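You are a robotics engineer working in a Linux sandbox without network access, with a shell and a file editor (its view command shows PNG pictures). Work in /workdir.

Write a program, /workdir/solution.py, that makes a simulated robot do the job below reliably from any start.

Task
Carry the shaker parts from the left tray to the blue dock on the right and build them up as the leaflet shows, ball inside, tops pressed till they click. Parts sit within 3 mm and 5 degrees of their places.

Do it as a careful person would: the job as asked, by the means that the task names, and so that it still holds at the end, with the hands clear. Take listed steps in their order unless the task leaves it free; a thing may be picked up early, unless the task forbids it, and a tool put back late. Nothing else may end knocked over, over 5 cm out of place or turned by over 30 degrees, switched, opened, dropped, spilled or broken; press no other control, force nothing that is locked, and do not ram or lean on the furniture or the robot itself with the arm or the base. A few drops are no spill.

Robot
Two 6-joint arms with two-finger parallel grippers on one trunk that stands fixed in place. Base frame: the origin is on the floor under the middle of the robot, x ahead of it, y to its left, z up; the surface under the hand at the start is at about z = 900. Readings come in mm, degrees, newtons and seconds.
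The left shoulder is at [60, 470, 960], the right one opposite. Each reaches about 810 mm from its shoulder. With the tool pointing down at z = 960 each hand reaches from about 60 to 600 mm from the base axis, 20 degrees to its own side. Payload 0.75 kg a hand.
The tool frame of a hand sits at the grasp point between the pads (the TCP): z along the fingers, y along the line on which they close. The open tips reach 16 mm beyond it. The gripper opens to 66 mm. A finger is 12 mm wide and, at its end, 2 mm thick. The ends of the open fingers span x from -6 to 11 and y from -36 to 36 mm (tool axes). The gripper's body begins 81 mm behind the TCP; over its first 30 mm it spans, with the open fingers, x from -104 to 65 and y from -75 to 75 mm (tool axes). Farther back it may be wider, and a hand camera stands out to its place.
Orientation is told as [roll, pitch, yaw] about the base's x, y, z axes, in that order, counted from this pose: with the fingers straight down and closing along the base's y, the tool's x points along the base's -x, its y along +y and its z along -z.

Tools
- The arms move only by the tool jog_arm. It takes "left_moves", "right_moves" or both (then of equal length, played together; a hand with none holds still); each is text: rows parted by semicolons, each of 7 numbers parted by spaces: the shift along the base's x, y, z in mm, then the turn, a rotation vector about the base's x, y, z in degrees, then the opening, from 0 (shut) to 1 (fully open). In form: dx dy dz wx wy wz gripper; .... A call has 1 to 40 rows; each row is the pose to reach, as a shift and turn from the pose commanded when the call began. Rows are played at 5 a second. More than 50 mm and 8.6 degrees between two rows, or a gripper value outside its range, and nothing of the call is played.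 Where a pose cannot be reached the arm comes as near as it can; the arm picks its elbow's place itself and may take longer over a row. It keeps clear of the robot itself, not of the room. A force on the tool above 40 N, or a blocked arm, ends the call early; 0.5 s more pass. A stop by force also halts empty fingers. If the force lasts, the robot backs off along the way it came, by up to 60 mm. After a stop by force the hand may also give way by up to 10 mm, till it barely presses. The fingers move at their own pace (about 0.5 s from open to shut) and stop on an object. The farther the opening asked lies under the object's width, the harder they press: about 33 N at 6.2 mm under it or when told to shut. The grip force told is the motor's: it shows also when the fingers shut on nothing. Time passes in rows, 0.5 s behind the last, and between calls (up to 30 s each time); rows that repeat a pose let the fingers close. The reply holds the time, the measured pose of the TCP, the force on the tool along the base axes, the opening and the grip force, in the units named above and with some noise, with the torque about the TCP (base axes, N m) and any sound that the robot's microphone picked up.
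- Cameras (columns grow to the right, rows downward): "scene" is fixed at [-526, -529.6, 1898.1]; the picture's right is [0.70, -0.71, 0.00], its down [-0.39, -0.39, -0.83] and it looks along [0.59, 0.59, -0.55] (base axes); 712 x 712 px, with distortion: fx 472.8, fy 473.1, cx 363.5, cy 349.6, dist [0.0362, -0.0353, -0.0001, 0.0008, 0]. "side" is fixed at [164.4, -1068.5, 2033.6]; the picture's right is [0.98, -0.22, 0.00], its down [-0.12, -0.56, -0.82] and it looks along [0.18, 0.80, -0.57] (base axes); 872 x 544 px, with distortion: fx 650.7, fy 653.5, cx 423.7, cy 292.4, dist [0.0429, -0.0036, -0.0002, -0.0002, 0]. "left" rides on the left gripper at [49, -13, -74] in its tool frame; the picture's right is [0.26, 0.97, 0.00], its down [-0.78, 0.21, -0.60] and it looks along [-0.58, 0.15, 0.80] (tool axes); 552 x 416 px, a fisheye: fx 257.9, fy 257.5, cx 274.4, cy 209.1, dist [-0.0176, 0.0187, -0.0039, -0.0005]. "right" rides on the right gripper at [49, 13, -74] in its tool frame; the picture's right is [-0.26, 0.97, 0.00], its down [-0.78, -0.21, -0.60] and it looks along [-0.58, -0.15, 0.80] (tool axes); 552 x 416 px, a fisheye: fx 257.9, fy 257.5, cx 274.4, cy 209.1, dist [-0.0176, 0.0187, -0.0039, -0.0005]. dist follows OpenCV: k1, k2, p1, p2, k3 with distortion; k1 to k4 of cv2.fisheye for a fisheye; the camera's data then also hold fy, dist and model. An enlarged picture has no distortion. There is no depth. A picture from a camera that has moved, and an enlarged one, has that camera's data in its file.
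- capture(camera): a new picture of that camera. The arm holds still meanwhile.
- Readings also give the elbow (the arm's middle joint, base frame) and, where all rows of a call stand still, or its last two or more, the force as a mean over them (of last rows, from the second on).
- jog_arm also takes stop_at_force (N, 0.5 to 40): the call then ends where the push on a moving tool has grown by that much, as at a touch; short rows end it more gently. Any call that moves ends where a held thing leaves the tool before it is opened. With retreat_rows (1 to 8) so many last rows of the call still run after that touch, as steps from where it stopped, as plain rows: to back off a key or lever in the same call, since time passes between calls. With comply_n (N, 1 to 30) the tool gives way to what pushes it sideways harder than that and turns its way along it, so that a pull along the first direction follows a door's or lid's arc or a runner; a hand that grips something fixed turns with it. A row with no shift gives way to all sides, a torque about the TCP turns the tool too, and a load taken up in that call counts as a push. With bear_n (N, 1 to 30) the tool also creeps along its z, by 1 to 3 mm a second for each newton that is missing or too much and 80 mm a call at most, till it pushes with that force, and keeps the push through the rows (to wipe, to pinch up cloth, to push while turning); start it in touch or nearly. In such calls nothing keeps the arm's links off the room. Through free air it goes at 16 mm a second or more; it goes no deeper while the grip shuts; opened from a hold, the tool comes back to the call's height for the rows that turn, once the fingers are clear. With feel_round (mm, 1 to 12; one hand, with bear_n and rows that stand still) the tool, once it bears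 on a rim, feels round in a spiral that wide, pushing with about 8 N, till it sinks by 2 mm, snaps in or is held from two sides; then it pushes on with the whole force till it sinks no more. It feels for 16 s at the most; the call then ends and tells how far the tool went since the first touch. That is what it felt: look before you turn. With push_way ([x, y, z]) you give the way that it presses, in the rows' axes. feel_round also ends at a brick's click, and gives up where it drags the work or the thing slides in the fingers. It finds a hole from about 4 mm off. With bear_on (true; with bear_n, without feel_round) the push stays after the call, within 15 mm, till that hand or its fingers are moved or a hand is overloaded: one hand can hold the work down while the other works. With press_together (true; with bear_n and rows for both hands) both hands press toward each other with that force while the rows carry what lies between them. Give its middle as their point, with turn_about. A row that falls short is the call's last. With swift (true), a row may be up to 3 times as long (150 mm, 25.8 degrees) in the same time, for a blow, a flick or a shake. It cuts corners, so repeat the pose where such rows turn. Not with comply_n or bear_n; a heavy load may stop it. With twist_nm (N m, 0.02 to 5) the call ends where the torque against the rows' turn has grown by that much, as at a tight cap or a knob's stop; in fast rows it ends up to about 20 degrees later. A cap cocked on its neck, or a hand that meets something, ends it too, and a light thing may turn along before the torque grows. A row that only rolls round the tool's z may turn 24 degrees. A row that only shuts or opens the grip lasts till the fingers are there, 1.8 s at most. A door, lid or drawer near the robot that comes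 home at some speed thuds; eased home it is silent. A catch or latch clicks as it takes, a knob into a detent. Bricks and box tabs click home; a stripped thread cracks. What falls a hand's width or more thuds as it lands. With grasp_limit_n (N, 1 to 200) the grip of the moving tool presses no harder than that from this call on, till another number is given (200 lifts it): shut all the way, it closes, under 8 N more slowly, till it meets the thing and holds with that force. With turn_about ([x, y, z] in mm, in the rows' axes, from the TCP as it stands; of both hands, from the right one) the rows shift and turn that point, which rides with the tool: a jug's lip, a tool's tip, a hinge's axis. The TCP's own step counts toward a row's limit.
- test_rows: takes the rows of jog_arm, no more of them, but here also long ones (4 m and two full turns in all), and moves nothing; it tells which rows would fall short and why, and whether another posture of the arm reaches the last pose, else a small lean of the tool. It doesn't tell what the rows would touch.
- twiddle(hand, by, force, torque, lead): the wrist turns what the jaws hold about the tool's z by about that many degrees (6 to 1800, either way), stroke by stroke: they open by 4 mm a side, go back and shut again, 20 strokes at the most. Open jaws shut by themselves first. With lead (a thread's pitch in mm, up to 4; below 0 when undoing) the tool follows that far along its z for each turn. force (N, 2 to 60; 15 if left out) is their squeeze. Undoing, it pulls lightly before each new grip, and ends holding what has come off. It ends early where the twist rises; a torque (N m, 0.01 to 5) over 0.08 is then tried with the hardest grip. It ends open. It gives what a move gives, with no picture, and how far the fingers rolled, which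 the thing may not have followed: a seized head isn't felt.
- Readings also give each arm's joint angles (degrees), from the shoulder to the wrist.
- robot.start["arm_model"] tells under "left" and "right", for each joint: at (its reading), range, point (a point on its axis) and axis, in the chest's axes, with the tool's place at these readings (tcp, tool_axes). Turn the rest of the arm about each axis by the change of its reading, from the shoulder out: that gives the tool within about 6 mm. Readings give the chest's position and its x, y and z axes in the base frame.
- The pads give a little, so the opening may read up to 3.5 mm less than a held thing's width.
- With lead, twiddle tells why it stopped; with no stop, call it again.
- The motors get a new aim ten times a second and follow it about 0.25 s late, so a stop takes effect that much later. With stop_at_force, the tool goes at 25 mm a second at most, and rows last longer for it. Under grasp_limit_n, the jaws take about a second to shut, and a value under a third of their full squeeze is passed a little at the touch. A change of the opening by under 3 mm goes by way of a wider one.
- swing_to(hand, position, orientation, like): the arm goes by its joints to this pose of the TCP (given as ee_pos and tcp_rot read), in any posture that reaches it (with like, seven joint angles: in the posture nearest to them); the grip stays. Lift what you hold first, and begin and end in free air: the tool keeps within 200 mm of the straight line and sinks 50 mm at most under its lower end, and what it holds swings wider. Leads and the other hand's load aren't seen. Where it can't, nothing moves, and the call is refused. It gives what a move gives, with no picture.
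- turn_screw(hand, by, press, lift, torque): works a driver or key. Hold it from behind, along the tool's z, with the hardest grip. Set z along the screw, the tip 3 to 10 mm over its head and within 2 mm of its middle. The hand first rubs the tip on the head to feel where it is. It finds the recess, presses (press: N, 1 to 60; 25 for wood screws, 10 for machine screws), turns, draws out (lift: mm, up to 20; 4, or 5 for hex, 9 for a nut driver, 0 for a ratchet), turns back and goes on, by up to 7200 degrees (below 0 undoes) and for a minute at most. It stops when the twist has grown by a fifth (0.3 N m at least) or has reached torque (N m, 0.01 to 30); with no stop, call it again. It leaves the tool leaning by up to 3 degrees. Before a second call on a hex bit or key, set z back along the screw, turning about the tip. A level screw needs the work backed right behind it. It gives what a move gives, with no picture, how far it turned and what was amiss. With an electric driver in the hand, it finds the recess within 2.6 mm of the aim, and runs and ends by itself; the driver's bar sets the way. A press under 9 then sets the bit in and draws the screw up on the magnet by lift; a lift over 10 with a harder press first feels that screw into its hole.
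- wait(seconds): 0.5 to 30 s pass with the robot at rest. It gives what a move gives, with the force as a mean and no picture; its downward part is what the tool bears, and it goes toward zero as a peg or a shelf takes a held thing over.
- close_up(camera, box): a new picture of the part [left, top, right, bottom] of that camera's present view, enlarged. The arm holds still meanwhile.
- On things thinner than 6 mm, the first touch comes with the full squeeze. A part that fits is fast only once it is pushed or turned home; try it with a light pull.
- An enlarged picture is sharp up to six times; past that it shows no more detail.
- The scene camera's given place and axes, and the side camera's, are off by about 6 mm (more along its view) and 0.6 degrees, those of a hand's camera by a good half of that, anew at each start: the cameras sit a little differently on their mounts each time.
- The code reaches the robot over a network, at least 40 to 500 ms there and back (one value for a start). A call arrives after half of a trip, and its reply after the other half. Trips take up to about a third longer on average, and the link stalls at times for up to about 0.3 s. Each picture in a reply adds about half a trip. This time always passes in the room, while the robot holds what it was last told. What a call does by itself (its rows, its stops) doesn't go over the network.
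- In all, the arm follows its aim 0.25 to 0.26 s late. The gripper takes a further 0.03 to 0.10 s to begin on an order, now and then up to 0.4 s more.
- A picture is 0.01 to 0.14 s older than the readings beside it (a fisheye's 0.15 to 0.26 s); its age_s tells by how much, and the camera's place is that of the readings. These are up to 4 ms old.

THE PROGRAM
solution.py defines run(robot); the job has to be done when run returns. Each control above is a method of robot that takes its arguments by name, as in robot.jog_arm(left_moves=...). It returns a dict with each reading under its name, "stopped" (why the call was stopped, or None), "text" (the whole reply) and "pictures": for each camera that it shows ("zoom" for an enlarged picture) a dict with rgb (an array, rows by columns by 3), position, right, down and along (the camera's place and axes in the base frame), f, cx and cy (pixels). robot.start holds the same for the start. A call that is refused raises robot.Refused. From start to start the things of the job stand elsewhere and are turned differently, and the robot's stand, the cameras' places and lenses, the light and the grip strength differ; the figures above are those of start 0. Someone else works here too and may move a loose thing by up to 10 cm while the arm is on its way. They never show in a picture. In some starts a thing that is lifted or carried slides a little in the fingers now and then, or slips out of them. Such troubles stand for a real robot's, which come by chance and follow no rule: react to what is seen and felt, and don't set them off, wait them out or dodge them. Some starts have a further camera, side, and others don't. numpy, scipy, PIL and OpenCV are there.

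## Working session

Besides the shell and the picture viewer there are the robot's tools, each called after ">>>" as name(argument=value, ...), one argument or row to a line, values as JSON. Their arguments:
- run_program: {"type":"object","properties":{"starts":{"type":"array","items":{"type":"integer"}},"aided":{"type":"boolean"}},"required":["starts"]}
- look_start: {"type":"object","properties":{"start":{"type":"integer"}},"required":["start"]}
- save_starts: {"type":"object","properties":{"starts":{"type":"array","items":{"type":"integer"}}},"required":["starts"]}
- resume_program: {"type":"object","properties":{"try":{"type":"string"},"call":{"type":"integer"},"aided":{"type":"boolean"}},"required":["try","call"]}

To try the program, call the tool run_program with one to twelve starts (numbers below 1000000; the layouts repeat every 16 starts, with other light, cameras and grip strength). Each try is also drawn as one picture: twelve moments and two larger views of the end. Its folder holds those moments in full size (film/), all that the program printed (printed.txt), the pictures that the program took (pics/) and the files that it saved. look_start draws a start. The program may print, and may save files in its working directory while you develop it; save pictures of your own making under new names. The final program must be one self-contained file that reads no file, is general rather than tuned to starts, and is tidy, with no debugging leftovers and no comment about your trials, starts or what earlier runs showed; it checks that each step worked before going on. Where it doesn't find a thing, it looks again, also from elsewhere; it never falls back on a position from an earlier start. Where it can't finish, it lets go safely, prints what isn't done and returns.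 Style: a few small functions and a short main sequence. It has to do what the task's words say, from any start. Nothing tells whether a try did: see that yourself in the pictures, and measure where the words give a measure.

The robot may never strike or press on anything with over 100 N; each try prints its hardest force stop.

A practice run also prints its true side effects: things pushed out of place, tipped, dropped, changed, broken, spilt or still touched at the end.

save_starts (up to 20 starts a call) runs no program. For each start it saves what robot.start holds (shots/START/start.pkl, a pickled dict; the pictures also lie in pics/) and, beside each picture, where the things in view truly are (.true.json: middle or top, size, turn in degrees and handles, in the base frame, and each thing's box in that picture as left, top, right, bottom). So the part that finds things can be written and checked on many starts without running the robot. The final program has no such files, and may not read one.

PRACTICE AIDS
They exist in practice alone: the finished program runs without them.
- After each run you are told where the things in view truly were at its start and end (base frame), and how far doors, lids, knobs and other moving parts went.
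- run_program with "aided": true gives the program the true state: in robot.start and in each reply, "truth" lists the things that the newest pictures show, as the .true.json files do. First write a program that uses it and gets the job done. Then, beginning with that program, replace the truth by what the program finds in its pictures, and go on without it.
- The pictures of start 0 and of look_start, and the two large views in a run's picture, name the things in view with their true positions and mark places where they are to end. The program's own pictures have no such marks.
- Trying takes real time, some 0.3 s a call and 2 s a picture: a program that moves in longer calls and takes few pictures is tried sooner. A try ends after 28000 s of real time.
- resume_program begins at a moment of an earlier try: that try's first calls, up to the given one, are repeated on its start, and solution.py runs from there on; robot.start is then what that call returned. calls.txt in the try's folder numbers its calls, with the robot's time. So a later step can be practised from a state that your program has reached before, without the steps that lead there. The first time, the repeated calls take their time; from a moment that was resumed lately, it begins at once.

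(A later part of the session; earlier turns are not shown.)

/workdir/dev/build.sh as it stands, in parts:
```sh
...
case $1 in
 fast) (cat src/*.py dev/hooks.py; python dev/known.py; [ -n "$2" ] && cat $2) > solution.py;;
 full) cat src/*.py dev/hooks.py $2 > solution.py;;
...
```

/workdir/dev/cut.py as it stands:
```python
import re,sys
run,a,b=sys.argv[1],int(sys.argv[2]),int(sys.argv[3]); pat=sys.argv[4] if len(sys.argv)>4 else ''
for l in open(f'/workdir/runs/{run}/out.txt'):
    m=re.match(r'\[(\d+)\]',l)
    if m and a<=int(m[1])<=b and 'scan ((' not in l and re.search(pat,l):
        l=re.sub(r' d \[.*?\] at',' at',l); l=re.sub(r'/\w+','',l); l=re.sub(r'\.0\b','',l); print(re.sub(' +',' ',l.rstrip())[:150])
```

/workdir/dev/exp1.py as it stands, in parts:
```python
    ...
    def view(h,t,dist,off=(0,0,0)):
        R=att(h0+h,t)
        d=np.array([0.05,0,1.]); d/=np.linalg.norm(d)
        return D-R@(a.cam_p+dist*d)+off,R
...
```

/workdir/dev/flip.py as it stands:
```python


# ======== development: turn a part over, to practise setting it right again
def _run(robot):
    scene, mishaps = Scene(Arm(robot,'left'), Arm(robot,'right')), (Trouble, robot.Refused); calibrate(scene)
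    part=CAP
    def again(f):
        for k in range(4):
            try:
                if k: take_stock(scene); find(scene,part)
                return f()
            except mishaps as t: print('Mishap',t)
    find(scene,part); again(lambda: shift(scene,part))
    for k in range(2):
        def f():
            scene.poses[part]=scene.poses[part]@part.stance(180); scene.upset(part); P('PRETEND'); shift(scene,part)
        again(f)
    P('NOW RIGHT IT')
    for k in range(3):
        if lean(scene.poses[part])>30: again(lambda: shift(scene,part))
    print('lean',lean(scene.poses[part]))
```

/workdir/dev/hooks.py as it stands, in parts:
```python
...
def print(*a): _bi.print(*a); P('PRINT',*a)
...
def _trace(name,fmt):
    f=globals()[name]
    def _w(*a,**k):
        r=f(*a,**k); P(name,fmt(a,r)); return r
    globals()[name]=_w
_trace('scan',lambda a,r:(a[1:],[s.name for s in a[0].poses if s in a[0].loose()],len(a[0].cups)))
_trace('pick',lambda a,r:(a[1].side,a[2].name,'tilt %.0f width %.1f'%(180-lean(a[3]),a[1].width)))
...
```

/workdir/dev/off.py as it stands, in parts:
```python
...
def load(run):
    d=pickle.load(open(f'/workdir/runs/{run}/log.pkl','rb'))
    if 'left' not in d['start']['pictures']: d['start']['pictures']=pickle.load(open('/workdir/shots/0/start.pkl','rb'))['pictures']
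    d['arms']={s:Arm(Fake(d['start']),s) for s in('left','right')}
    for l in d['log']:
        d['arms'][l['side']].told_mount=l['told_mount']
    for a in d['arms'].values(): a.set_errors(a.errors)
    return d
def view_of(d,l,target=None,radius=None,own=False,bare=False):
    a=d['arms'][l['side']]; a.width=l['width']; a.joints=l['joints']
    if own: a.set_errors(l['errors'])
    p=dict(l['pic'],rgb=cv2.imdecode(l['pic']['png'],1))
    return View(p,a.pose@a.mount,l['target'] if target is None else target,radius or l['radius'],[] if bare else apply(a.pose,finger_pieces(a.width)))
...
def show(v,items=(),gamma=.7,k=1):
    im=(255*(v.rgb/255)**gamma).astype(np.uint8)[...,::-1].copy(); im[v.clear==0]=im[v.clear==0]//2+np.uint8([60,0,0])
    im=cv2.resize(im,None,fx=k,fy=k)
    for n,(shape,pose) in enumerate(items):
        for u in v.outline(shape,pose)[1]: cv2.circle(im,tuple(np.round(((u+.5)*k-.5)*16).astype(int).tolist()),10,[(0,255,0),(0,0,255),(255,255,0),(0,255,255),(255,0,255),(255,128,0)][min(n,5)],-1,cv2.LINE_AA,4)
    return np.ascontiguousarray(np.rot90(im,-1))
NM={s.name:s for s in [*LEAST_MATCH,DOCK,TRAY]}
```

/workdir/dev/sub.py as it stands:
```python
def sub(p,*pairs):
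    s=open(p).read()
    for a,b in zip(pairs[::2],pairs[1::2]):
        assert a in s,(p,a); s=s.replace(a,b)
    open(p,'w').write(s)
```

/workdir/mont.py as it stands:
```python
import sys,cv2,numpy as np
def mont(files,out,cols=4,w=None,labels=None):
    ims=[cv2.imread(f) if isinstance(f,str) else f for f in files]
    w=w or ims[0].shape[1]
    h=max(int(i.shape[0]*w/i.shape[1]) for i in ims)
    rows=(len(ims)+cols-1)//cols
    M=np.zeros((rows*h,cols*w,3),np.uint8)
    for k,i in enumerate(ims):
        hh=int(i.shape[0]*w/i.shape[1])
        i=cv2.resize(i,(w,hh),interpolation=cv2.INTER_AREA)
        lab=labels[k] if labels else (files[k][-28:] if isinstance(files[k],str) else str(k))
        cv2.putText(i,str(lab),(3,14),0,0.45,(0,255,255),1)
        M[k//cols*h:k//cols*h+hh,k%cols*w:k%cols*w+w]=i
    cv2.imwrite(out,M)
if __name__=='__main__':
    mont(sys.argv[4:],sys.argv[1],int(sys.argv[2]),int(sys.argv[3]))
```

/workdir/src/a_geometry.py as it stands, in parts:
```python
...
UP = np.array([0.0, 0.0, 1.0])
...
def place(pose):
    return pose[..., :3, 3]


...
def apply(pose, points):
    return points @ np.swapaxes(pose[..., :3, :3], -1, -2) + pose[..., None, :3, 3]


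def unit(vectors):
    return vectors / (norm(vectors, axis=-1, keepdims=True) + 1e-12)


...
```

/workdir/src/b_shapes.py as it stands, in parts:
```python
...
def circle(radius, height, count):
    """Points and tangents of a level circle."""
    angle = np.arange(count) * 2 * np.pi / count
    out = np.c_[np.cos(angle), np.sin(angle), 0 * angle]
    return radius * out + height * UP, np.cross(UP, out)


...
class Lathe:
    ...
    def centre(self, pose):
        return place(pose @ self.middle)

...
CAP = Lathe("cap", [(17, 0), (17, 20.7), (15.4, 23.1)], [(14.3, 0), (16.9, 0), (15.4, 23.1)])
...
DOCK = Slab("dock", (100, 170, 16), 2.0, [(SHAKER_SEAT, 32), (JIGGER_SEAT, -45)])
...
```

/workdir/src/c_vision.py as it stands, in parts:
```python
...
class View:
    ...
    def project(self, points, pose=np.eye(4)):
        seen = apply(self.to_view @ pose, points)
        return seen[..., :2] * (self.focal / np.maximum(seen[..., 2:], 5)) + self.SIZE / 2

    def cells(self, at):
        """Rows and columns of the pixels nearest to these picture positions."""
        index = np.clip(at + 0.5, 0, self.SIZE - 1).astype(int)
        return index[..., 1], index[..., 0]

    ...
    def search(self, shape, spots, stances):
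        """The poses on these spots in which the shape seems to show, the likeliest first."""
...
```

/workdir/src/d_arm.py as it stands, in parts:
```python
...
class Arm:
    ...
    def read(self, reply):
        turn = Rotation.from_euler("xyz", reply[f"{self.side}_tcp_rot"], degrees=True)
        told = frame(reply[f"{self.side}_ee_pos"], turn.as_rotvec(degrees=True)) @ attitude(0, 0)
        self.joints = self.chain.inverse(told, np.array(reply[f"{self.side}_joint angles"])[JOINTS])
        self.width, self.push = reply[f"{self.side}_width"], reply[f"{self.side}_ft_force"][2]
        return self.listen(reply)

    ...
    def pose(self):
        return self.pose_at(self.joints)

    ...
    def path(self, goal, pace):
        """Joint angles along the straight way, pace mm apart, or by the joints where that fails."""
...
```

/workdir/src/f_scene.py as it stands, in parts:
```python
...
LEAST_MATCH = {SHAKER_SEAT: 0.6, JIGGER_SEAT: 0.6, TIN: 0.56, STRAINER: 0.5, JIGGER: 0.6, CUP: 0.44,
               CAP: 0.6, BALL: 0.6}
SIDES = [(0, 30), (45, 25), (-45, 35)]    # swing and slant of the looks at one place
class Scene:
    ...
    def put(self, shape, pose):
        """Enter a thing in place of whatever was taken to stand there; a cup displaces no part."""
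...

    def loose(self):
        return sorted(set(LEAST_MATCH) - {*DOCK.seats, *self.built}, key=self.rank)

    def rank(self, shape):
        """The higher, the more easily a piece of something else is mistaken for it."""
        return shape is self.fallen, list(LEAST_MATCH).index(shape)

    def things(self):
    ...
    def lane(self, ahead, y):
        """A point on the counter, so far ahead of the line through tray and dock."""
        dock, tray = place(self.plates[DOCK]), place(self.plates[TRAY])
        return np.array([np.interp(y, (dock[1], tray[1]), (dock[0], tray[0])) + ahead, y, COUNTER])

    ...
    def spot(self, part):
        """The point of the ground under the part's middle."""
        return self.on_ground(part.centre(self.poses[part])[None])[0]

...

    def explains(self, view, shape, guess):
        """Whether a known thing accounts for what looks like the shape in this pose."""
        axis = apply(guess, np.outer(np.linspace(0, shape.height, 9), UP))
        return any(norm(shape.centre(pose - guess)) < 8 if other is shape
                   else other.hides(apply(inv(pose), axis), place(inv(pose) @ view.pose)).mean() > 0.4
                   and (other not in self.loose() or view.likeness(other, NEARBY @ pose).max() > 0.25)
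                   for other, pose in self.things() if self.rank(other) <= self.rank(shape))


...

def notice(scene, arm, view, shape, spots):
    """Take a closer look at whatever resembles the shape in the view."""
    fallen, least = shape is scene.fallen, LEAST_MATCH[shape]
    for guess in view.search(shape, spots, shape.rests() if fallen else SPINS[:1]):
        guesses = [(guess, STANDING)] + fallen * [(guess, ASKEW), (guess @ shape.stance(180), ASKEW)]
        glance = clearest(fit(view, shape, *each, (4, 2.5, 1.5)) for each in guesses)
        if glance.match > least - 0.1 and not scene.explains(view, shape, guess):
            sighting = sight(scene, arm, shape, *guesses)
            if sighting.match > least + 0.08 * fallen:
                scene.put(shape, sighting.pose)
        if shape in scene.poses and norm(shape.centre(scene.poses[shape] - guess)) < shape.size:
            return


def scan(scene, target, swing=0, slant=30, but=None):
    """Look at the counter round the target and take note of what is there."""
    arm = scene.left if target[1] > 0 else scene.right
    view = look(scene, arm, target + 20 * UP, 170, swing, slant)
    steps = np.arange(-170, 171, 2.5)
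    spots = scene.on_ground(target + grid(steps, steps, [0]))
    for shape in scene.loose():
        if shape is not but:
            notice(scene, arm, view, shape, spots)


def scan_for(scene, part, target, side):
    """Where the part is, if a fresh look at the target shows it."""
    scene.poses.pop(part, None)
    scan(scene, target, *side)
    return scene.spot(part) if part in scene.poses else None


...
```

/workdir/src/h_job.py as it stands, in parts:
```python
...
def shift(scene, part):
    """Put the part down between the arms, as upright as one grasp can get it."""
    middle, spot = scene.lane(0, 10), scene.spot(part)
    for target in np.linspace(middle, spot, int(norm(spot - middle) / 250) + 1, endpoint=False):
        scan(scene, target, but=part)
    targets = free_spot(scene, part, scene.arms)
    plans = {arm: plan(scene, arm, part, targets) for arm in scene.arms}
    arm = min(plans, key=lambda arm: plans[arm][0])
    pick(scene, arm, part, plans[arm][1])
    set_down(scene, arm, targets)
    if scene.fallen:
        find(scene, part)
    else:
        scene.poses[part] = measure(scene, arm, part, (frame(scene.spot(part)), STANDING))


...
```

>>> run_program(
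  starts=[14,15,1],
  aided=true,
)

```text
start 14: the program crashed; ended at 120 s after 77 calls; force stops 0; side effects: none; picture: runs/021_start14/film.png
truly, at the start (base frame, mm): shaker tin middle [386.0, 380.0, 957.0], turned -172.0 degrees; chilling ball middle [554.0, 337.0, 916.0], turned -53.0 degrees; copper jigger middle [472.0, 89.0, 935.0], turned -81.0 degrees; strainer top middle [382.0, 235.0, 930.0], turned -104.0 degrees; shaker cap middle [541.0, 183.0, 911.0], turned -36.0 degrees; shaker dock middle [420.0, -370.0, 920.0], turned -90.0 degrees; drying tray middle [403.0, 289.0, 906.0], turned -90.0 degrees; plastic cup middle [400.0, 510.0, 944.0], turned -90.0 degrees; plastic cup middle [510.0, 510.0, 944.0], turned 10.0 degrees; plastic cup middle [360.0, 610.0, 944.0], turned 60.0 degrees; lane five send button middle [629.0, -494.0, 902.0], slid to -0.0 (shut 0.0, open 2.0); sponge middle [370.0, -810.0, 916.0]; plastic cup middle [470.0, 600.0, 944.0], turned -40.0 degrees
truly, at the end (base frame, mm): shaker tin middle [386.0, 380.0, 957.0], turned -172.0 degrees; chilling ball middle [554.0, 337.0, 916.0], turned -53.0 degrees; copper jigger middle [472.0, 89.0, 935.0], turned -81.0 degrees; strainer top middle [382.0, 235.0, 930.0], turned -104.0 degrees; shaker cap middle [365.0, 32.0, 911.0], turned -66.0 degrees; drying tray middle [403.0, 289.0, 906.0], turned -90.0 degrees; shaker dock middle [420.0, -370.0, 920.0], turned -90.0 degrees; lane three send button middle [607.0, -30.0, 902.0], slid to -0.0 (shut 0.0, open 2.0); lane two send button middle [621.0, 202.0, 902.0], slid to -0.0 (shut 0.0, open 2.0)
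truly, parts that move: lane five send button slides from 0 (shut) to 2 (open) mm: -0 at the start, -0 to -0 on the way, -0 at the end; lane one send button slides from 0 (shut) to 2 (open) mm: -0 at the start, -0 to -0 on the way, -0 at the end; lane two send button slides from 0 (shut) to 2 (open) mm: -0 at the start, -0 to -0 on the way, -0 at the end; lane three send button slides from 0 (shut) to 2 (open) mm: -0 at the start, -0 to -0 on the way, -0 at the end; lane four send button slides from 0 (shut) to 2 (open) mm: -0 at the start, -0 to -0 on the way, -0 at the end
Traceback (most recent call last):
  File "solution.py", line 1460, in run
    try: _run(_Spy(robot))
         ~~~~^^^^^^^^^^^^^
  File "solution.py", line 1482, in _run
    again(f)
    ~~~~~^^^
  File "solution.py", line 1476, in again
    return f()
  File "solution.py", line 1481, in f
    scene.poses[part]=scene.poses[part]@part.stance(180); scene.upset(part); P('PRETEND'); shift(scene,part)
                                                                                           ~~~~~^^^^^^^^^^^^
  File "solution.py", line 1202, in shift
    plans = {arm: plan(scene, arm, part, targets) for arm in scene.arms}
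                  ~~~~^^^^^^^^^^^^^^^^^^^^^^^^^^^
  File "solution.py", line 1435, in _w
    r=f(*a,**k); P(name,fmt(a,r)); return r
  File "solution.py", line 1092, in plan
    poses = scene.poses[part] @ SPINS
            ~~~~~~~~~~~^^^^^^
KeyError: <<run_path>.Lathe object at 0x7f6aa65f0a50>

start 15: the program crashed; ended at 109 s after 73 calls; force stops 0; side effects: none; picture: runs/021_start15/film.png
truly, at the start (base frame, mm): shaker tin middle [343.0, 303.0, 957.0], turned -156.0 degrees; chilling ball middle [470.0, 307.0, 920.0], turned -164.0 degrees; copper jigger middle [562.0, 233.0, 935.0], turned -171.0 degrees; strainer top middle [370.0, 145.0, 930.0], turned -90.0 degrees; shaker cap middle [325.0, 24.0, 911.0], turned -3.0 degrees; drying tray middle [405.0, 235.0, 906.0], turned -90.0 degrees; plastic cup middle [400.0, 460.0, 944.0], turned -90.0 degrees; plastic cup middle [510.0, 460.0, 944.0], turned 10.0 degrees; plastic cup middle [360.0, 560.0, 944.0], turned 60.0 degrees; plastic cup middle [470.0, 550.0, 944.0], turned -40.0 degrees; lane two send button middle [621.0, 152.0, 902.0], slid to -0.0 (shut 0.0, open 2.0); lane three send button middle [607.0, -80.0, 902.0], slid to -0.0 (shut 0.0, open 2.0); lane one send button middle [650.0, 386.0, 902.0], slid to -0.0 (shut 0.0, open 2.0); shaker dock middle [420.0, -420.0, 920.0], turned -90.0 degrees
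truly, at the end (base frame, mm): shaker tin middle [343.0, 303.0, 957.0], turned -156.0 degrees; chilling ball middle [470.0, 307.0, 920.0], turned -164.0 degrees; copper jigger middle [562.0, 233.0, 935.0], turned -171.0 degrees; strainer top middle [370.0, 145.0, 930.0], turned -90.0 degrees; shaker cap middle [368.0, -50.0, 911.0], turned -18.0 degrees; drying tray middle [405.0, 235.0, 906.0], turned -90.0 degrees; shaker dock middle [420.0, -420.0, 920.0], turned -90.0 degrees; lane two send button middle [621.0, 152.0, 902.0], slid to -0.0 (shut 0.0, open 2.0); lane three send button middle [607.0, -80.0, 902.0], slid to -0.0 (shut 0.0, open 2.0); plastic cup middle [400.0, 460.0, 944.0], turned -90.0 degrees
truly, parts that move: lane two send button slides from 0 (shut) to 2 (open) mm: -0 at the start, -0 to -0 on the way, -0 at the end; lane three send button slides from 0 (shut) to 2 (open) mm: -0 at the start, -0 to -0 on the way, -0 at the end; lane one send button slides from 0 (shut) to 2 (open) mm: -0 at the start, -0 to -0 on the way, -0 at the end; lane four send button slides from 0 (shut) to 2 (open) mm: -0 at the start, -0 to -0 on the way, -0 at the end
Traceback (most recent call last):
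  File "solution.py", line 1460, in run
    try: _run(_Spy(robot))
         ~~~~^^^^^^^^^^^^^
  File "solution.py", line 1482, in _run
    again(f)
    ~~~~~^^^
  File "solution.py", line 1476, in again
    return f()
  File "solution.py", line 1481, in f
    scene.poses[part]=scene.poses[part]@part.stance(180); scene.upset(part); P('PRETEND'); shift(scene,part)
                                                                                           ~~~~~^^^^^^^^^^^^
  File "solution.py", line 1202, in shift
    plans = {arm: plan(scene, arm, part, targets) for arm in scene.arms}
                  ~~~~^^^^^^^^^^^^^^^^^^^^^^^^^^^
  File "solution.py", line 1435, in _w
    r=f(*a,**k); P(name,fmt(a,r)); return r
  File "solution.py", line 1092, in plan
    poses = scene.poses[part] @ SPINS
            ~~~~~~~~~~~^^^^^^
KeyError: <<run_path>.Lathe object at 0x7fdc12feca50>

start 1: the program crashed; ended at 93 s after 69 calls; force stops 0; side effects: none; picture: runs/021_start1/film.png
truly, at the start (base frame, mm): shaker tin middle [588.0, 390.0, 953.0], turned 57.0 degrees; chilling ball middle [487.0, 454.0, 920.0], turned 18.0 degrees; copper jigger middle [537.0, 42.0, 935.0], turned 157.0 degrees; strainer top middle [447.0, 254.0, 930.0], turned -135.0 degrees; shaker cap middle [376.0, 454.0, 915.0], turned 140.0 degrees; drying tray middle [447.0, 341.0, 906.0], turned -90.0 degrees; plastic cup middle [450.0, 560.0, 944.0], turned -90.0 degrees; shaker dock middle [470.0, -320.0, 920.0], turned -90.0 degrees; plastic cup middle [560.0, 560.0, 944.0], turned 10.0 degrees; plastic cup middle [410.0, 660.0, 944.0], turned 60.0 degrees; lane two send button middle [671.0, 252.0, 902.0], slid to -0.0 (shut 0.0, open 2.0); sponge middle [420.0,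 -760.0, 916.0]; plastic cup middle [520.0, 650.0, 944.0], turned -40.0 degrees; lane one send button middle [700.0, 487.0, 902.0], slid to -0.0 (shut 0.0, open 2.0)
truly, at the end (base frame, mm): shaker tin middle [588.0, 390.0, 953.0], turned 57.0 degrees; chilling ball middle [487.0, 454.0, 920.0], turned 18.0 degrees; copper jigger middle [537.0, 42.0, 935.0], turned 157.0 degrees; strainer top middle [447.0, 254.0, 930.0], turned -135.0 degrees; shaker cap middle [415.0, -6.0, 911.0], turned -68.0 degrees; drying tray middle [447.0, 341.0, 906.0], turned -90.0 degrees; shaker dock middle [470.0, -320.0, 920.0], turned -90.0 degrees; lane three send button middle [657.0, 20.0, 902.0], slid to -0.0 (shut 0.0, open 2.0); lane two send button middle [671.0, 252.0, 902.0], slid to -0.0 (shut 0.0, open 2.0)
truly, parts that move: lane two send button slides from 0 (shut) to 2 (open) mm: -0 at the start, -0 to -0 on the way, -0 at the end; lane one send button slides from 0 (shut) to 2 (open) mm: -0 at the start, -0 to -0 on the way, -0 at the end; lane three send button slides from 0 (shut) to 2 (open) mm: -0 at the start, -0 to -0 on the way, -0 at the end; lane four send button slides from 0 (shut) to 2 (open) mm: -0 at the start, -0 to -0 on the way, -0 at the end
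Traceback (most recent call last):
  File "solution.py", line 1460, in run
    try: _run(_Spy(robot))
         ~~~~^^^^^^^^^^^^^
  File "solution.py", line 1482, in _run
    again(f)
    ~~~~~^^^
  File "solution.py", line 1476, in again
    return f()
  File "solution.py", line 1481, in f
    scene.poses[part]=scene.poses[part]@part.stance(180); scene.upset(part); P('PRETEND'); shift(scene,part)
                                                                                           ~~~~~^^^^^^^^^^^^
  File "solution.py", line 1202, in shift
    plans = {arm: plan(scene, arm, part, targets) for arm in scene.arms}
                  ~~~~^^^^^^^^^^^^^^^^^^^^^^^^^^^
  File "solution.py", line 1435, in _w
    r=f(*a,**k); P(name,fmt(a,r)); return r
  File "solution.py", line 1092, in plan
    poses = scene.poses[part] @ SPINS
            ~~~~~~~~~~~^^^^^^
KeyError: <<run_path>.Lathe object at 0x7fc0e0c20a50>
```

```bash
cd /workdir && for s in 14 15 1; do grep -A6 PRETEND runs/021_start$s/out.txt | cut -c1-200; done; echo; grep -h "notice/scan ball" runs/020_start*/out.txt | python -c "
import sys,re,numpy as np
T=[];F=[]
for l in sys.stdin:
    m=re.search(r'ball (\S+) .*at \[(.*?)\].*\(\[(.*?)\]',l)
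    if not m: continue
    a=np.array(m[2].split(),float); t=np.array(m[3].split(','),float)
    (T if np.linalg.norm(a-t)<18 else F).append(float(m[1]))
print(sorted(T)); print(sorted(F))"
```

```text
[71] PRETEND
[76]   #22 l notice/scan strainer 0.22 d [-0.54 -0.38  0.07  0.01 -0.02] at [355.3  37.1 925.8] lean 0.0 ([382.0, 235.0, 930.0], 0)
[77]   #23 l notice/scan ball 0.67 d [-0.62  0.84 -0.07 -0.   -0.  ] at [365.3  25.8 915.9] lean 0.0 ([554.0, 337.0, 916.0], 149)
[77] scan ((array([408.38,  10.  , 900.  ]),), ['strainer', 'jigger', 'tin', 'ball'], 2)
[77] free_spot [365.25 -90.   917.  ]
[77] real 205 cpu 22 pictures 24
[67] PRETEND
[73]   #15 l notice/scan ball 0.63 d [ 1.47 -0.67  0.12  0.    0.  ] at [370.5 -48.2 916.1] lean 0.0 ([470.0, 307.0, 920.0], 0)
[73] scan ((array([411.52,  10.  , 900.  ]),), ['tin', 'strainer', 'ball'], 0)
[73] free_spot [457.04 -10.   917.  ]
[73] real 171 cpu 14 pictures 16
[63] PRETEND
[69]   #19 l notice/scan ball 0.68 d [ 1.8  -1.48  0.17  0.    0.  ] at [414.8 -11.5 916.2] lean 0.0 ([487.0, 454.0, 920.0], 0)
[69] scan ((array([458.,  10., 900.]),), ['strainer', 'ball', 'jigger'], 1)
[69] free_spot [411.56  70.   917.  ]
[69] real 159 cpu 17 pictures 20

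[0.33, 0.77, 0.84, 0.85, 0.86, 0.89, 0.89, 0.89, 0.89, 0.89, 0.91, 0.91, 0.93, 0.94, 0.94, 0.94, 0.96]
[0.28, 0.29, 0.32, 0.36, 0.38, 0.39, 0.45, 0.51]
```

```bash
cd /workdir && python - <<'E'
import sys; sys.path.insert(0,'dev')
from sub import sub
sub('src/f_scene.py','''    def loose(self):
        return sorted(set(LEAST_MATCH) - {*DOCK.seats, *self.built}, key=self.rank)

    def rank(self, shape):
        """The higher, the more easily a piece of something else is mistaken for it."""
        return shape is self.fallen, list(LEAST_MATCH).index(shape)
''','''    def loose(self):
        return [shape for shape in LEAST_MATCH if shape not in [*DOCK.seats, *self.built]]
''','''    def explains(self, view, shape, guess):
        """Whether a known thing accounts for what looks like the shape in this pose."""
        axis = apply(guess, np.outer(np.linspace(0, shape.height, 9), UP))
''','''    def explains(self, view, shape, guess, fallen):
        """Whether a known thing accounts for what looks like the shape in this pose."""
        axis, rank = apply(guess, np.outer(np.linspace(0, shape.height, 9), UP)), list(LEAST_MATCH).index
''','''if self.rank(other) <= self.rank(shape))''','''if fallen or rank(other) <= rank(shape))''',
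'''def notice(scene, arm, view, shape, spots):
    """Take a closer look at whatever resembles the shape in the view."""
    fallen, least = shape is scene.fallen, LEAST_MATCH[shape]
''','''def notice(scene, arm, view, shape, spots, fallen=False):
    """Take a closer look at whatever resembles the shape in the view."""
''','''glance.match > least - 0.1 and not scene.explains(view, shape, guess):''','''glance.match > LEAST_MATCH[shape] - 0.1 and not scene.explains(view, shape, guess, fallen):''',
'''sighting.match > least + 0.08 * fallen''','''sighting.match > LEAST_MATCH[shape] + 0.08 * fallen''',
'''def scan(scene, target, swing=0, slant=30, but=None):''','''def scan(scene, target, side=SIDES[0], sought=None):''',
'''170, swing, slant)''','''170, *side)''',
'''        if shape is not but:
            notice(scene, arm, view, shape, spots)
''','''        notice(scene, arm, view, shape, spots)
    if sought and sought is scene.fallen:
        scene.poses.pop(sought, None)
        notice(scene, arm, view, sought, spots, fallen=True)
''','''    scan(scene, target, *side)
''','''    scan(scene, target, side, part)
''')
sub('src/h_job.py','''    middle, spot = scene.lane(0, 10), scene.spot(part)
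''','''    middle, spot, pose = scene.lane(0, 10), scene.spot(part), scene.poses[part]
''','''        scan(scene, target, but=part)
''','''        scan(scene, target)
    scene.put(part, pose)
''')
sub('dev/hooks.py',"_trace('scan',lambda a,r:(a[1:],","_trace('scan',lambda a,r:(a[1:3],")
E
bash dev/build.sh fast dev/flip.py
```

```text
(no output)
```

>>> run_program(
  starts=[14,15,1],
  aided=true,
)

```text
start 14: the program ran to its end; ended at 294 s after 167 calls; force stops 0; side effects: none; picture: runs/022_start14/film.png
truly, at the start (base frame, mm): shaker tin middle [386.0, 380.0, 957.0], turned -172.0 degrees; chilling ball middle [554.0, 337.0, 916.0], turned -53.0 degrees; copper jigger middle [472.0, 89.0, 935.0], turned -81.0 degrees; strainer top middle [382.0, 235.0, 930.0], turned -104.0 degrees; shaker cap middle [541.0, 183.0, 911.0], turned -36.0 degrees; shaker dock middle [420.0, -370.0, 920.0], turned -90.0 degrees; drying tray middle [403.0, 289.0, 906.0], turned -90.0 degrees; plastic cup middle [400.0, 510.0, 944.0], turned -90.0 degrees; plastic cup middle [510.0, 510.0, 944.0], turned 10.0 degrees; plastic cup middle [360.0, 610.0, 944.0], turned 60.0 degrees; lane five send button middle [629.0, -494.0, 902.0], slid to -0.0 (shut 0.0, open 2.0); sponge middle [370.0, -810.0, 916.0]; plastic cup middle [470.0, 600.0, 944.0], turned -40.0 degrees
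truly, at the end (base frame, mm): shaker tin middle [386.0, 380.0, 957.0], turned -172.0 degrees; chilling ball middle [554.0, 337.0, 916.0], turned -53.0 degrees; copper jigger middle [472.0, 89.0, 935.0], turned -81.0 degrees; strainer top middle [382.0, 235.0, 930.0], turned -104.0 degrees; shaker cap middle [365.0, 36.0, 911.0], turned -109.0 degrees; lane three send button middle [607.0, -30.0, 902.0], slid to -0.0 (shut 0.0, open 2.0); drying tray middle [403.0, 289.0, 906.0], turned -90.0 degrees; lane two send button middle [621.0, 202.0, 902.0], slid to -0.0 (shut 0.0, open 2.0); plastic cup middle [400.0, 510.0, 944.0], turned -90.0 degrees; plastic cup middle [360.0, 610.0, 944.0], turned 60.0 degrees; lane four send button middle [611.0, -261.0, 902.0], slid to -0.0 (shut 0.0, open 2.0); plastic cup middle [510.0, 510.0, 944.0], turned 10.0 degrees; plastic cup middle [470.0, 600.0, 944.0], turned -40.0 degrees; shaker dock middle [420.0, -370.0, 920.0], turned -90.0 degrees; tall glass middle [400.0, 740.0, 975.0], turned -90.0 degrees
truly, parts that move: lane five send button slides from 0 (shut) to 2 (open) mm: -0 at the start, -0 to -0 on the way, -0 at the end; lane one send button slides from 0 (shut) to 2 (open) mm: -0 at the start, -0 to -0 on the way, -0 at the end; lane two send button slides from 0 (shut) to 2 (open) mm: -0 at the start, -0 to -0 on the way, -0 at the end; lane three send button slides from 0 (shut) to 2 (open) mm: -0 at the start, -0 to -0 on the way, -0 at the end; lane four send button slides from 0 (shut) to 2 (open) mm: -0 at the start, -0 to -0 on the way, -0 at the end
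lean 0.07727593753379226

start 15: the program ran to its end; ended at 285 s after 167 calls; force stops 0; side effects: none; picture: runs/022_start15/film.png
truly, at the start (base frame, mm): shaker tin middle [343.0, 303.0, 957.0], turned -156.0 degrees; chilling ball middle [470.0, 307.0, 920.0], turned -164.0 degrees; copper jigger middle [562.0, 233.0, 935.0], turned -171.0 degrees; strainer top middle [370.0, 145.0, 930.0], turned -90.0 degrees; shaker cap middle [325.0, 24.0, 911.0], turned -3.0 degrees; drying tray middle [405.0, 235.0, 906.0], turned -90.0 degrees; plastic cup middle [400.0, 460.0, 944.0], turned -90.0 degrees; plastic cup middle [510.0, 460.0, 944.0], turned 10.0 degrees; plastic cup middle [360.0, 560.0, 944.0], turned 60.0 degrees; plastic cup middle [470.0, 550.0, 944.0], turned -40.0 degrees; lane two send button middle [621.0, 152.0, 902.0], slid to -0.0 (shut 0.0, open 2.0); lane three send button middle [607.0, -80.0, 902.0], slid to -0.0 (shut 0.0, open 2.0); lane one send button middle [650.0, 386.0, 902.0], slid to -0.0 (shut 0.0, open 2.0); shaker dock middle [420.0, -420.0, 920.0], turned -90.0 degrees
truly, at the end (base frame, mm): shaker tin middle [343.0, 303.0, 957.0], turned -156.0 degrees; chilling ball middle [470.0, 307.0, 920.0], turned -164.0 degrees; copper jigger middle [562.0, 233.0, 935.0], turned -171.0 degrees; strainer top middle [370.0, 145.0, 930.0], turned -90.0 degrees; shaker cap middle [376.0, -56.0, 911.0], turned 134.0 degrees; plastic cup middle [400.0, 460.0, 944.0], turned -90.0 degrees; plastic cup middle [360.0, 560.0, 944.0], turned 60.0 degrees; plastic cup middle [470.0, 550.0, 944.0], turned -40.0 degrees; lane three send button middle [607.0, -80.0, 902.0], slid to -0.0 (shut 0.0, open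 2.0); plastic cup middle [510.0, 460.0, 944.0], turned 10.0 degrees; tall glass middle [400.0, 690.0, 975.0], turned -90.0 degrees; shaker dock middle [420.0, -420.0, 920.0], turned -90.0 degrees; drying tray middle [405.0, 235.0, 906.0], turned -90.0 degrees; lane four send button middle [611.0, -312.0, 902.0], slid to -0.0 (shut 0.0, open 2.0); leaflet middle [750.0, -204.0, 1033.0], turned -86.0 degrees; lid middle [580.0, 700.0, 1129.0], turned -70.0 degrees
truly, parts that move: lane two send button slides from 0 (shut) to 2 (open) mm: -0 at the start, -0 to -0 on the way, -0 at the end; lane three send button slides from 0 (shut) to 2 (open) mm: -0 at the start, -0 to -0 on the way, -0 at the end; lane one send button slides from 0 (shut) to 2 (open) mm: -0 at the start, -0 to -0 on the way, -0 at the end; lane four send button slides from 0 (shut) to 2 (open) mm: -0 at the start, -0 to -0 on the way, -0 at the end
lean 2.942866493636136

start 1: the program ran to its end; ended at 275 s after 175 calls; force stops 0; side effects: none; picture: runs/022_start1/film.png
truly, at the start (base frame, mm): shaker tin middle [588.0, 390.0, 953.0], turned 57.0 degrees; chilling ball middle [487.0, 454.0, 920.0], turned 18.0 degrees; copper jigger middle [537.0, 42.0, 935.0], turned 157.0 degrees; strainer top middle [447.0, 254.0, 930.0], turned -135.0 degrees; shaker cap middle [376.0, 454.0, 915.0], turned 140.0 degrees; drying tray middle [447.0, 341.0, 906.0], turned -90.0 degrees; plastic cup middle [450.0, 560.0, 944.0], turned -90.0 degrees; shaker dock middle [470.0, -320.0, 920.0], turned -90.0 degrees; plastic cup middle [560.0, 560.0, 944.0], turned 10.0 degrees; plastic cup middle [410.0, 660.0, 944.0], turned 60.0 degrees; lane two send button middle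 [671.0, 252.0, 902.0], slid to -0.0 (shut 0.0, open 2.0); sponge middle [420.0, -760.0, 916.0]; plastic cup middle [520.0, 650.0, 944.0], turned -40.0 degrees; lane one send button middle [700.0, 487.0, 902.0], slid to -0.0 (shut 0.0, open 2.0)
truly, at the end (base frame, mm): shaker tin middle [588.0, 390.0, 953.0], turned 57.0 degrees; chilling ball middle [487.0, 454.0, 920.0], turned 18.0 degrees; copper jigger middle [537.0, 42.0, 935.0], turned 157.0 degrees; strainer top middle [447.0, 254.0, 930.0], turned -135.0 degrees; shaker cap middle [414.0, -4.0, 911.0], turned 59.0 degrees; lane three send button middle [657.0, 20.0, 902.0], slid to -0.0 (shut 0.0, open 2.0); shaker dock middle [470.0, -320.0, 920.0], turned -90.0 degrees; lane four send button middle [661.0, -211.0, 902.0], slid to -0.0 (shut 0.0, open 2.0); drying tray middle [447.0, 341.0, 906.0], turned -90.0 degrees; plastic cup middle [450.0, 560.0, 944.0], turned -90.0 degrees; lane two send button middle [671.0, 252.0, 902.0], slid to -0.0 (shut 0.0, open 2.0); plastic cup middle [410.0, 660.0, 944.0], turned 60.0 degrees; plastic cup middle [560.0, 560.0, 944.0], turned 10.0 degrees; plastic cup middle [520.0, 650.0, 944.0], turned -40.0 degrees
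truly, parts that move: lane two send button slides from 0 (shut) to 2 (open) mm: -0 at the start, -0 to -0 on the way, -0 at the end; lane one send button slides from 0 (shut) to 2 (open) mm: -0 at the start, -0 to -0 on the way, -0 at the end; lane three send button slides from 0 (shut) to 2 (open) mm: -0 at the start, -0 to -0 on the way, -0 at the end; lane four send button slides from 0 (shut) to 2 (open) mm: -0 at the start, -0 to -0 on the way, -0 at the end
lean 0.029009922767733006
```

```bash
cd /workdir && for s in 14 15 1; do echo == $s; python dev/cut.py 022_start$s 60 200 "notice cap|check_hold|PRE|NOW|PRINT|placing|landed|HEARD" | cut -c1-150; done
```

```text
== 14
[68] landed [-0.31 -0.31 1.04] 3.2
[73] PRETEND
[94] #24 l check_hold cap 0.66 [0.57, 0.66] at [364. 27.3 933.6] lean 177.2 ([366, 29, 936], 1)
[94] placing lean 90 tilt 52
[99] #25 l check_hold cap 0.66 [0.66, 0.6] at [362.3 31.2 956.6] lean 89.7 ([364, 35, 956], 92)
[107] landed [ 0.34 -0.5 0.58] 4.4
[120] PRETEND
[144] #35 r check_hold cap 0.84 [0.84, 0.88] at [359.9 29.8 944.8] lean 87 ([359, 33, 947], 90)
[144] placing lean 0 tilt 36
[147] #36 r check_hold cap 0.93 [0.81, 0.93] at [365.2 29.8 957.8] lean 1.6 ([368, 35, 958], 176)
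[159] landed [ 0.31 1. -0.54] 12.9
[167] NOW RIGHT IT
[167] PRINT lean 0.07727593753379226
== 15
[61] PRETEND
[83] #17 l check_hold cap 0.67 [0.67, 0.69] at [369.2 -48.6 930.4] lean 175 ([367, -51, 934], 1)
[83] placing lean 90 tilt 52
[87] #18 l check_hold cap 0.65 [0.65, 0.65] at [368.7 -47.9 954. ] lean 91.7 ([369, -47, 954], 91)
[99] landed [ 0.54 -0.51 -0.28] 5.5
[115] PRETEND
[139] #29 r check_hold cap 0.89 [0.89, 0.89] at [371.5 -54.1 943.2] lean 89.5 ([371, -55, 943], 91)
[139] placing lean 28 tilt 35
[142] #30 r check_hold cap 0.84 [0.84, 0.84] at [369.5 -51.5 957.3] lean 30.3 ([369, -52, 958], 150)
[150] landed [ 1.27 0.12 -1.95] 11.5
[167] NOW RIGHT IT
[167] PRINT lean 2.942866493636136
== 1
[62] PRETEND
[88] #22 l check_hold cap 0.70 [0.63, 0.7] at [414.1 -11.6 940.6] lean 177.4 ([414, -7, 942], 0)
[88] placing lean 90 tilt 52
[91] #23 l check_hold cap 0.67 [0.59, 0.67] at [414.2 -11.4 955.6] lean 89 ([415, -5, 955], 93)
[103] landed [ 0.23 -0.69 -0.27] 5
[133] PRETEND
[156] #41 r check_hold cap 0.83 [0.83, 0.77] at [414.6 -11.7 946.1] lean 89.9 ([416, -5, 945], 90)
[156] placing lean 0 tilt 39
[159] #42 r check_hold cap 0.96 [0.96, 0.95] at [412.8 -11. 955.5] lean 1.8 ([414, -4, 956], 179)
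[169] landed [ 0.57 -0.44 0.05] 4.5
[175] NOW RIGHT IT
[175] PRINT lean 0.029009922767733006
```

```bash
cd /workdir && for s in 14 15 1; do echo == $s; grep "notice/scan cap" runs/022_start$s/out.txt | sed 's/ d \[[^]]*\]//' | cut -c1-150; done; cat dev/sh.py
```

```text
== 14
[26]   #10 l notice/scan cap 0.74 at [542.  179.4 911.6] lean 0.0 ([541.0, 183.0, 911.0], 0)
[30]   #12 l notice/scan cap 0.79 at [542.8 179.9 911.6] lean 0.1 ([541.0, 183.0, 911.0], 0)
[115]   #27 l notice/scan cap 0.81 [0.48, 0.55, 0.81] at [357.8  28.9 917.9] lean 89.9 ([359.0, 32.0, 917.0], 90)
[120]   #30 l notice/scan cap 0.89 [0.38, 0.82, 0.89] at [358.5  28.8 917.9] lean 90.5 ([359.0, 32.0, 917.0], 90)
== 15
[11]   #3 l notice/scan cap 0.71 at [327.   26.2 911.4] lean 0.0 ([325.0, 24.0, 911.0], 0)
[15]   #5 l notice/scan cap 0.82 at [326.5  26.8 911.5] lean 0.0 ([325.0, 24.0, 911.0], 0)
[111]   #21 r notice/scan cap 0.75 [0.48, 0.74, 0.75] at [372.  -53.1 916.9] lean 87.1 ([371.0, -53.0, 917.0], 90)
[115]   #23 r notice/scan cap 0.73 [0.61, 0.68, 0.73] at [372.1 -52.1 917.8] lean 90.4 ([371.0, -53.0, 917.0], 90)
[160]   #32 r notice/scan cap 0.81 at [378.3 -55.  911.5] lean 0.0 ([376.0, -56.0, 911.0], 180)
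[161]   #33 r notice/scan cap 0.90 [0.83, 0.9, 0.79] at [378.9 -54.3 909.4] lean 1.7 ([376.0, -56.0, 911.0], 180)
[166]   #36 r notice/scan cap 0.92 at [377.7 -54.2 911.3] lean 0.1 ([376.0, -56.0, 911.0], 180)
[167]   #37 r notice/scan cap 0.84 [0.52, 0.57, 0.84] at [377.6 -55.1 911.6] lean 2.9 ([376.0, -56.0, 911.0], 180)
== 1
[15]   #5 l notice/scan cap 0.77 at [380.9 449.5 915.6] lean 0.1 ([376.0, 454.0, 915.0], 0)
[20]   #8 l notice/scan cap 0.88 at [380.5 450.  915.4] lean 0.0 ([376.0, 454.0, 915.0], 0)
[116]   #25 r notice/scan cap 0.30 at [410.1 -13.1 911.6] lean 0.0 ([414.0, -7.0, 917.0], 90)
[118]   #27 r notice/scan cap 0.73 [0.73, 0.77, 0.64] at [412.6 -13.5 916.8] lean 90.0 ([414.0, -7.0, 917.0], 90)
[122]   #29 r notice/scan cap 0.43 at [414.1  -8.3 911.5] lean 0.0 ([414.0, -7.0, 917.0], 90)
[123]   #30 r notice/scan cap 0.56 [0.45, 0.56, 0.51] at [414.2  -7.8 910.4] lean 4.9 ([414.0, -7.0, 917.0], 90)
[124]   #31 r notice/scan cap 0.61 [0.18, 0.61, 0.44] at [289.9 -85.3 917.7] lean 89.8 ([414.0, -7.0, 917.0], 90)
[133]   #36 r notice/scan cap 0.77 [0.56, 0.63, 0.77] at [413.2 -12.9 917.8] lean 90.3 ([414.0, -7.0, 917.0], 90)
exec(open('/workdir/dev/off.py').read())
d=load(sys.argv[1]); idx=eval(sys.argv[2]) if len(sys.argv)>2 else range(len(d['log']))
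cols=int(sys.argv[3]) if len(sys.argv)>3 else 6
ims=[];lb=[]
for i in idx:
    if i>=len(d['log']): break
    l=d['log'][i]; ims.append(show(view_of(d,l,own=True),[(NM[n],p) for n,p in l.get('items',[])] if len(sys.argv)<5 else [],k=1 if cols>3 else 2)); lb.append(f"{i} {l['side'][0]} {l.get('match',0):.2f} {[n for n in l['stack'] if n not in('sight','sightings','measure','remeasure')][0]}")
os.system('rm -f /workdir/v/*.png'); mont(ims,'/workdir/v/a.png',cols,1680//cols,lb)
```

```bash
cd /workdir && cat > dev/multi.py <<'E'
exec(open('/workdir/dev/off.py').read())
ims=[];lb=[]
for run,idx in eval(sys.argv[1]).items():
    d=load(run)
    for i in idx:
        l=d['log'][i]; ims.append(show(view_of(d,l,own=True),[(NM[n],p) for n,p in l.get('items',[])] if len(sys.argv)<4 else [],gamma=1 if len(sys.argv)>3 else .7)); lb.append(f"{run[9:]}:{i} {l.get('match',0):.2f}")
cols=int(sys.argv[2]); os.system('rm -f /workdir/v/*.png'); mont(ims,'/workdir/v/a.png',cols,1500//cols,lb)
E
python dev/multi.py "{'022_start14':[10,12,27,30,35,36],'022_start15':[3,5,21,23,32,36],'022_start1':[5,8,27,36,41,42]}" 6 bare
```

```text
(no output)
```

View /workdir/v/a.png

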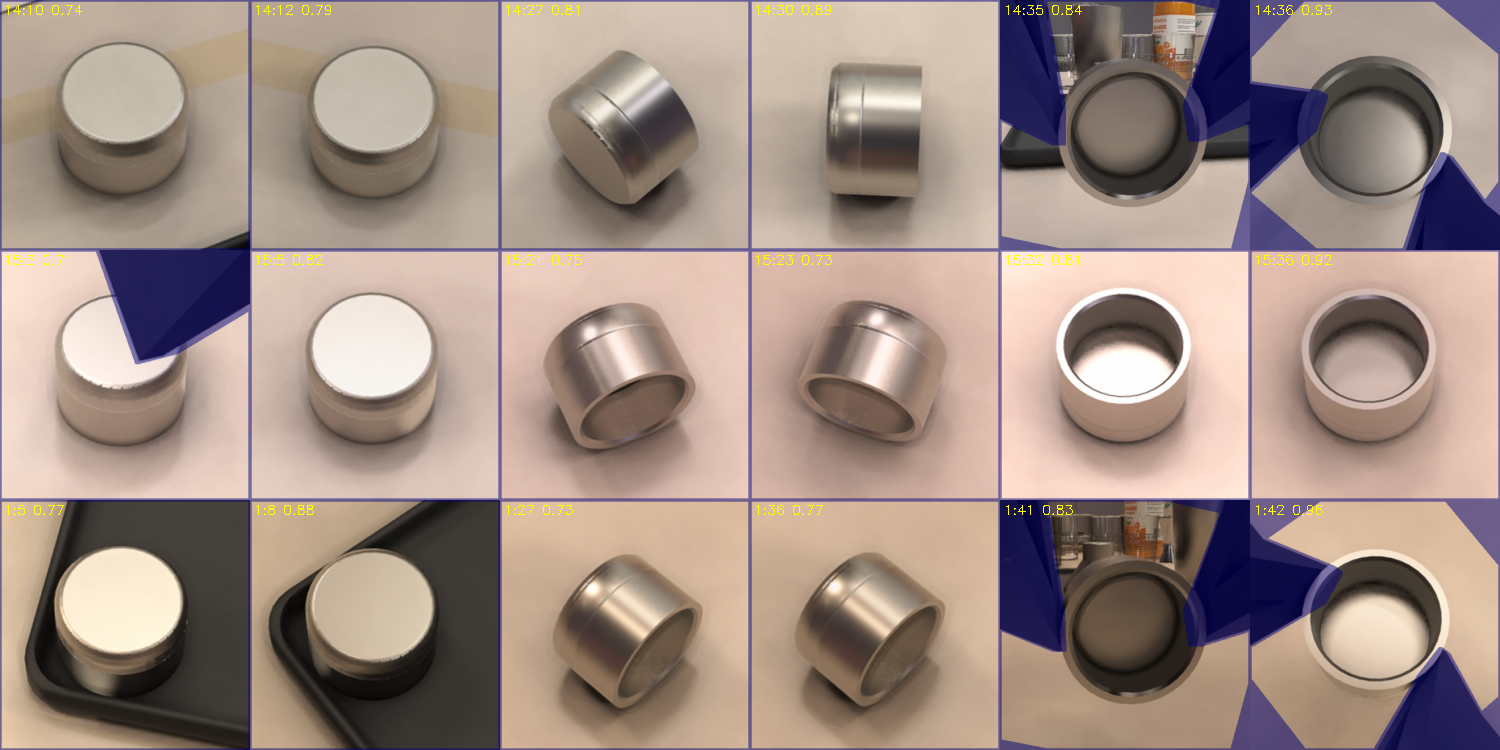

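```bash
cd /workdir && cat > dev/hollow.py <<'E'
exec(open('/workdir/dev/off.py').read())
def feats(v,pose):
    way=unit(place(inv(pose@CAP.middle)@v.pose)); z=CAP.height*(way[2]>0)
    def ring(r):
        at=v.cells(v.project(circle(r,z,48)[0],pose)); t=v.tone[at].mean(1)**2; t[v.clear[at]==0]=np.nan; return t
    rim,inn=ring(15.7),ring(11.5)
    disc=np.concatenate([ring(r) for r in (4,8,11.5)])
    return abs(way[2]),np.nanmedian(rim/inn),np.nanpercentile(rim/inn,25),np.nanstd(disc)/np.nanmean(disc)
U=[]
for run in sys.argv[1:]:
    d=load(run)
    for i,l in enumerate(d['log']):
        if l.get('items') and l['items'][0][0]=='cap' and l['match']>0.55:
            t=[t for t in l['truth'] if t['name']=='shaker cap']; pose=l['items'][0][1]
            if not t or norm(CAP.centre(pose)-t[0]['centre'])>15: continue
            f=feats(view_of(d,l,own=True),pose)
            if t[0]['tilt']<20: U.append(f)
            else: print(run[4:],i,l['stack'][2:4],t[0]['tilt'],np.round(f,2))
print(len(U)); print(np.percentile(U,[0,5,50,95,100],axis=0))
E
python dev/hollow.py 022_start14 022_start15 022_start1 020_start8 020_start10 020_start11 020_start12 019_start5 019_start7 019_start9 019_start13
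```

```text
start14 25 ['sight', 'measure'] 92 [0.98 1.13 1.07 0.11]
start14 27 ['sight', 'notice'] 90 [0.34 0.95 0.72 0.07]
start14 30 ['sight', 'notice'] 90 [0.03 1.05 0.93 0.33]
start14 32 ['sight', 'measure'] 90 [0.76 1.63 1.43 0.17]
start14 33 ['sight', 'measure'] 90 [0.87 1.46 1.25 0.27]
start14 34 ['sight', 'measure'] 90 [0.97 1.37 1.   0.24]
start14 35 ['sight', 'measure'] 90 [0.98 1.7  0.7  0.36]
start14 36 ['sight', 'measure'] 176 [0.98 1.22 1.03 0.33]
start14 37 ['sight', 'measure'] 180 [0.99 1.19 0.97 0.27]
start15 18 ['sight', 'measure'] 91 [0.98 1.03 0.96 0.09]
start15 21 ['sight', 'notice'] 90 [0.51 1.23 1.06 0.08]
start15 23 ['sight', 'notice'] 90 [0.41 1.45 1.22 0.07]
start15 26 ['sight', 'measure'] 90 [0.64 1.82 1.1  0.21]
start15 27 ['sight', 'measure'] 90 [0.71 1.83 1.26 0.23]
start15 28 ['sight', 'measure'] 90 [0.84 1.5  1.3  0.28]
start15 29 ['sight', 'measure'] 91 [0.84 2.38 1.17 0.42]
start15 30 ['sight', 'measure'] 150 [0.84 1.03 1.   0.15]
start15 32 ['sight', 'notice'] 180 [0.87 3.02 1.   0.56]
start15 33 ['sight', 'notice'] 180 [0.85 2.81 0.93 0.57]
start15 36 ['sight', 'notice'] 180 [0.9  2.33 1.1  0.39]
start15 37 ['sight', 'notice'] 180 [0.88 1.7  1.1  0.39]
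start1 23 ['sight', 'measure'] 93 [0.99 1.05 1.04 0.11]
start1 27 ['sight', 'notice'] 90 [0.33 1.31 1.15 0.08]
start1 30 ['sight', 'notice'] 90 [0.82 1.25 0.85 0.32]
start1 36 ['sight', 'notice'] 90 [0.35 1.41 1.28 0.08]
start1 38 ['sight', 'measure'] 90 [0.75 1.67 1.39 0.16]
start1 39 ['sight', 'measure'] 90 [0.83 1.48 1.3  0.26]
start1 40 ['sight', 'measure'] 90 [0.96 1.39 1.01 0.28]
start1 41 ['sight', 'measure'] 90 [0.96 1.94 1.   0.34]
start1 42 ['sight', 'measure'] 179 [0.96 1.55 0.93 0.44]
start1 43 ['sight', 'measure'] 180 [0.98 1.6  0.97 0.33]
167
[[0.6  0.4  0.31 0.  ]
 [0.72 0.5  0.41 0.01]
 [0.87 0.7  0.58 0.11]
 [0.98 1.23 0.86 0.33]
 [0.99 2.03 1.64 0.59]]
```

```bash
cd /workdir && sed -i "s/if t\[0\]\['tilt'\]<20: U.append(f)/if 'notice' not in l['stack'] and 'scan' not in l['stack'] and 'seen_at_goal' not in l['stack']: continue\n            if t[0]['tilt']<20:\n                U.append(f)\n                if f[1]>0.9: print('upright',run,i,l['stack'][1:3],l['match'],np.round(f,2))/" dev/hollow.py && python dev/hollow.py $(cd runs; ls -d 022_* 020_* 019_* 018_*) | cut -c1-120
```

```text
upright 019_start9 69 ['sight', 'sight'] 0.5516663924711511 [0.79 1.14 0.81 0.31]
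upright 019_start9 93 ['sight', 'sight'] 0.5601100618511083 [0.79 1.14 0.8  0.31]
start1 27 ['sight', 'notice'] 90 [0.33 1.31 1.15 0.08]
start1 30 ['sight', 'notice'] 90 [0.82 1.25 0.85 0.32]
start1 36 ['sight', 'notice'] 90 [0.35 1.41 1.28 0.08]
start14 27 ['sight', 'notice'] 90 [0.34 0.95 0.72 0.07]
start14 30 ['sight', 'notice'] 90 [0.03 1.05 0.93 0.33]
start15 21 ['sight', 'notice'] 90 [0.51 1.23 1.06 0.08]
start15 23 ['sight', 'notice'] 90 [0.41 1.45 1.22 0.07]
start15 32 ['sight', 'notice'] 180 [0.87 3.02 1.   0.56]
start15 33 ['sight', 'notice'] 180 [0.85 2.81 0.93 0.57]
start15 36 ['sight', 'notice'] 180 [0.9  2.33 1.1  0.39]
start15 37 ['sight', 'notice'] 180 [0.88 1.7  1.1  0.39]
71
[[0.68 0.37 0.28 0.  ]
 [0.73 0.44 0.31 0.01]
 [0.87 0.58 0.53 0.01]
 [0.93 0.83 0.76 0.04]
 [0.98 1.14 0.81 0.31]]
```

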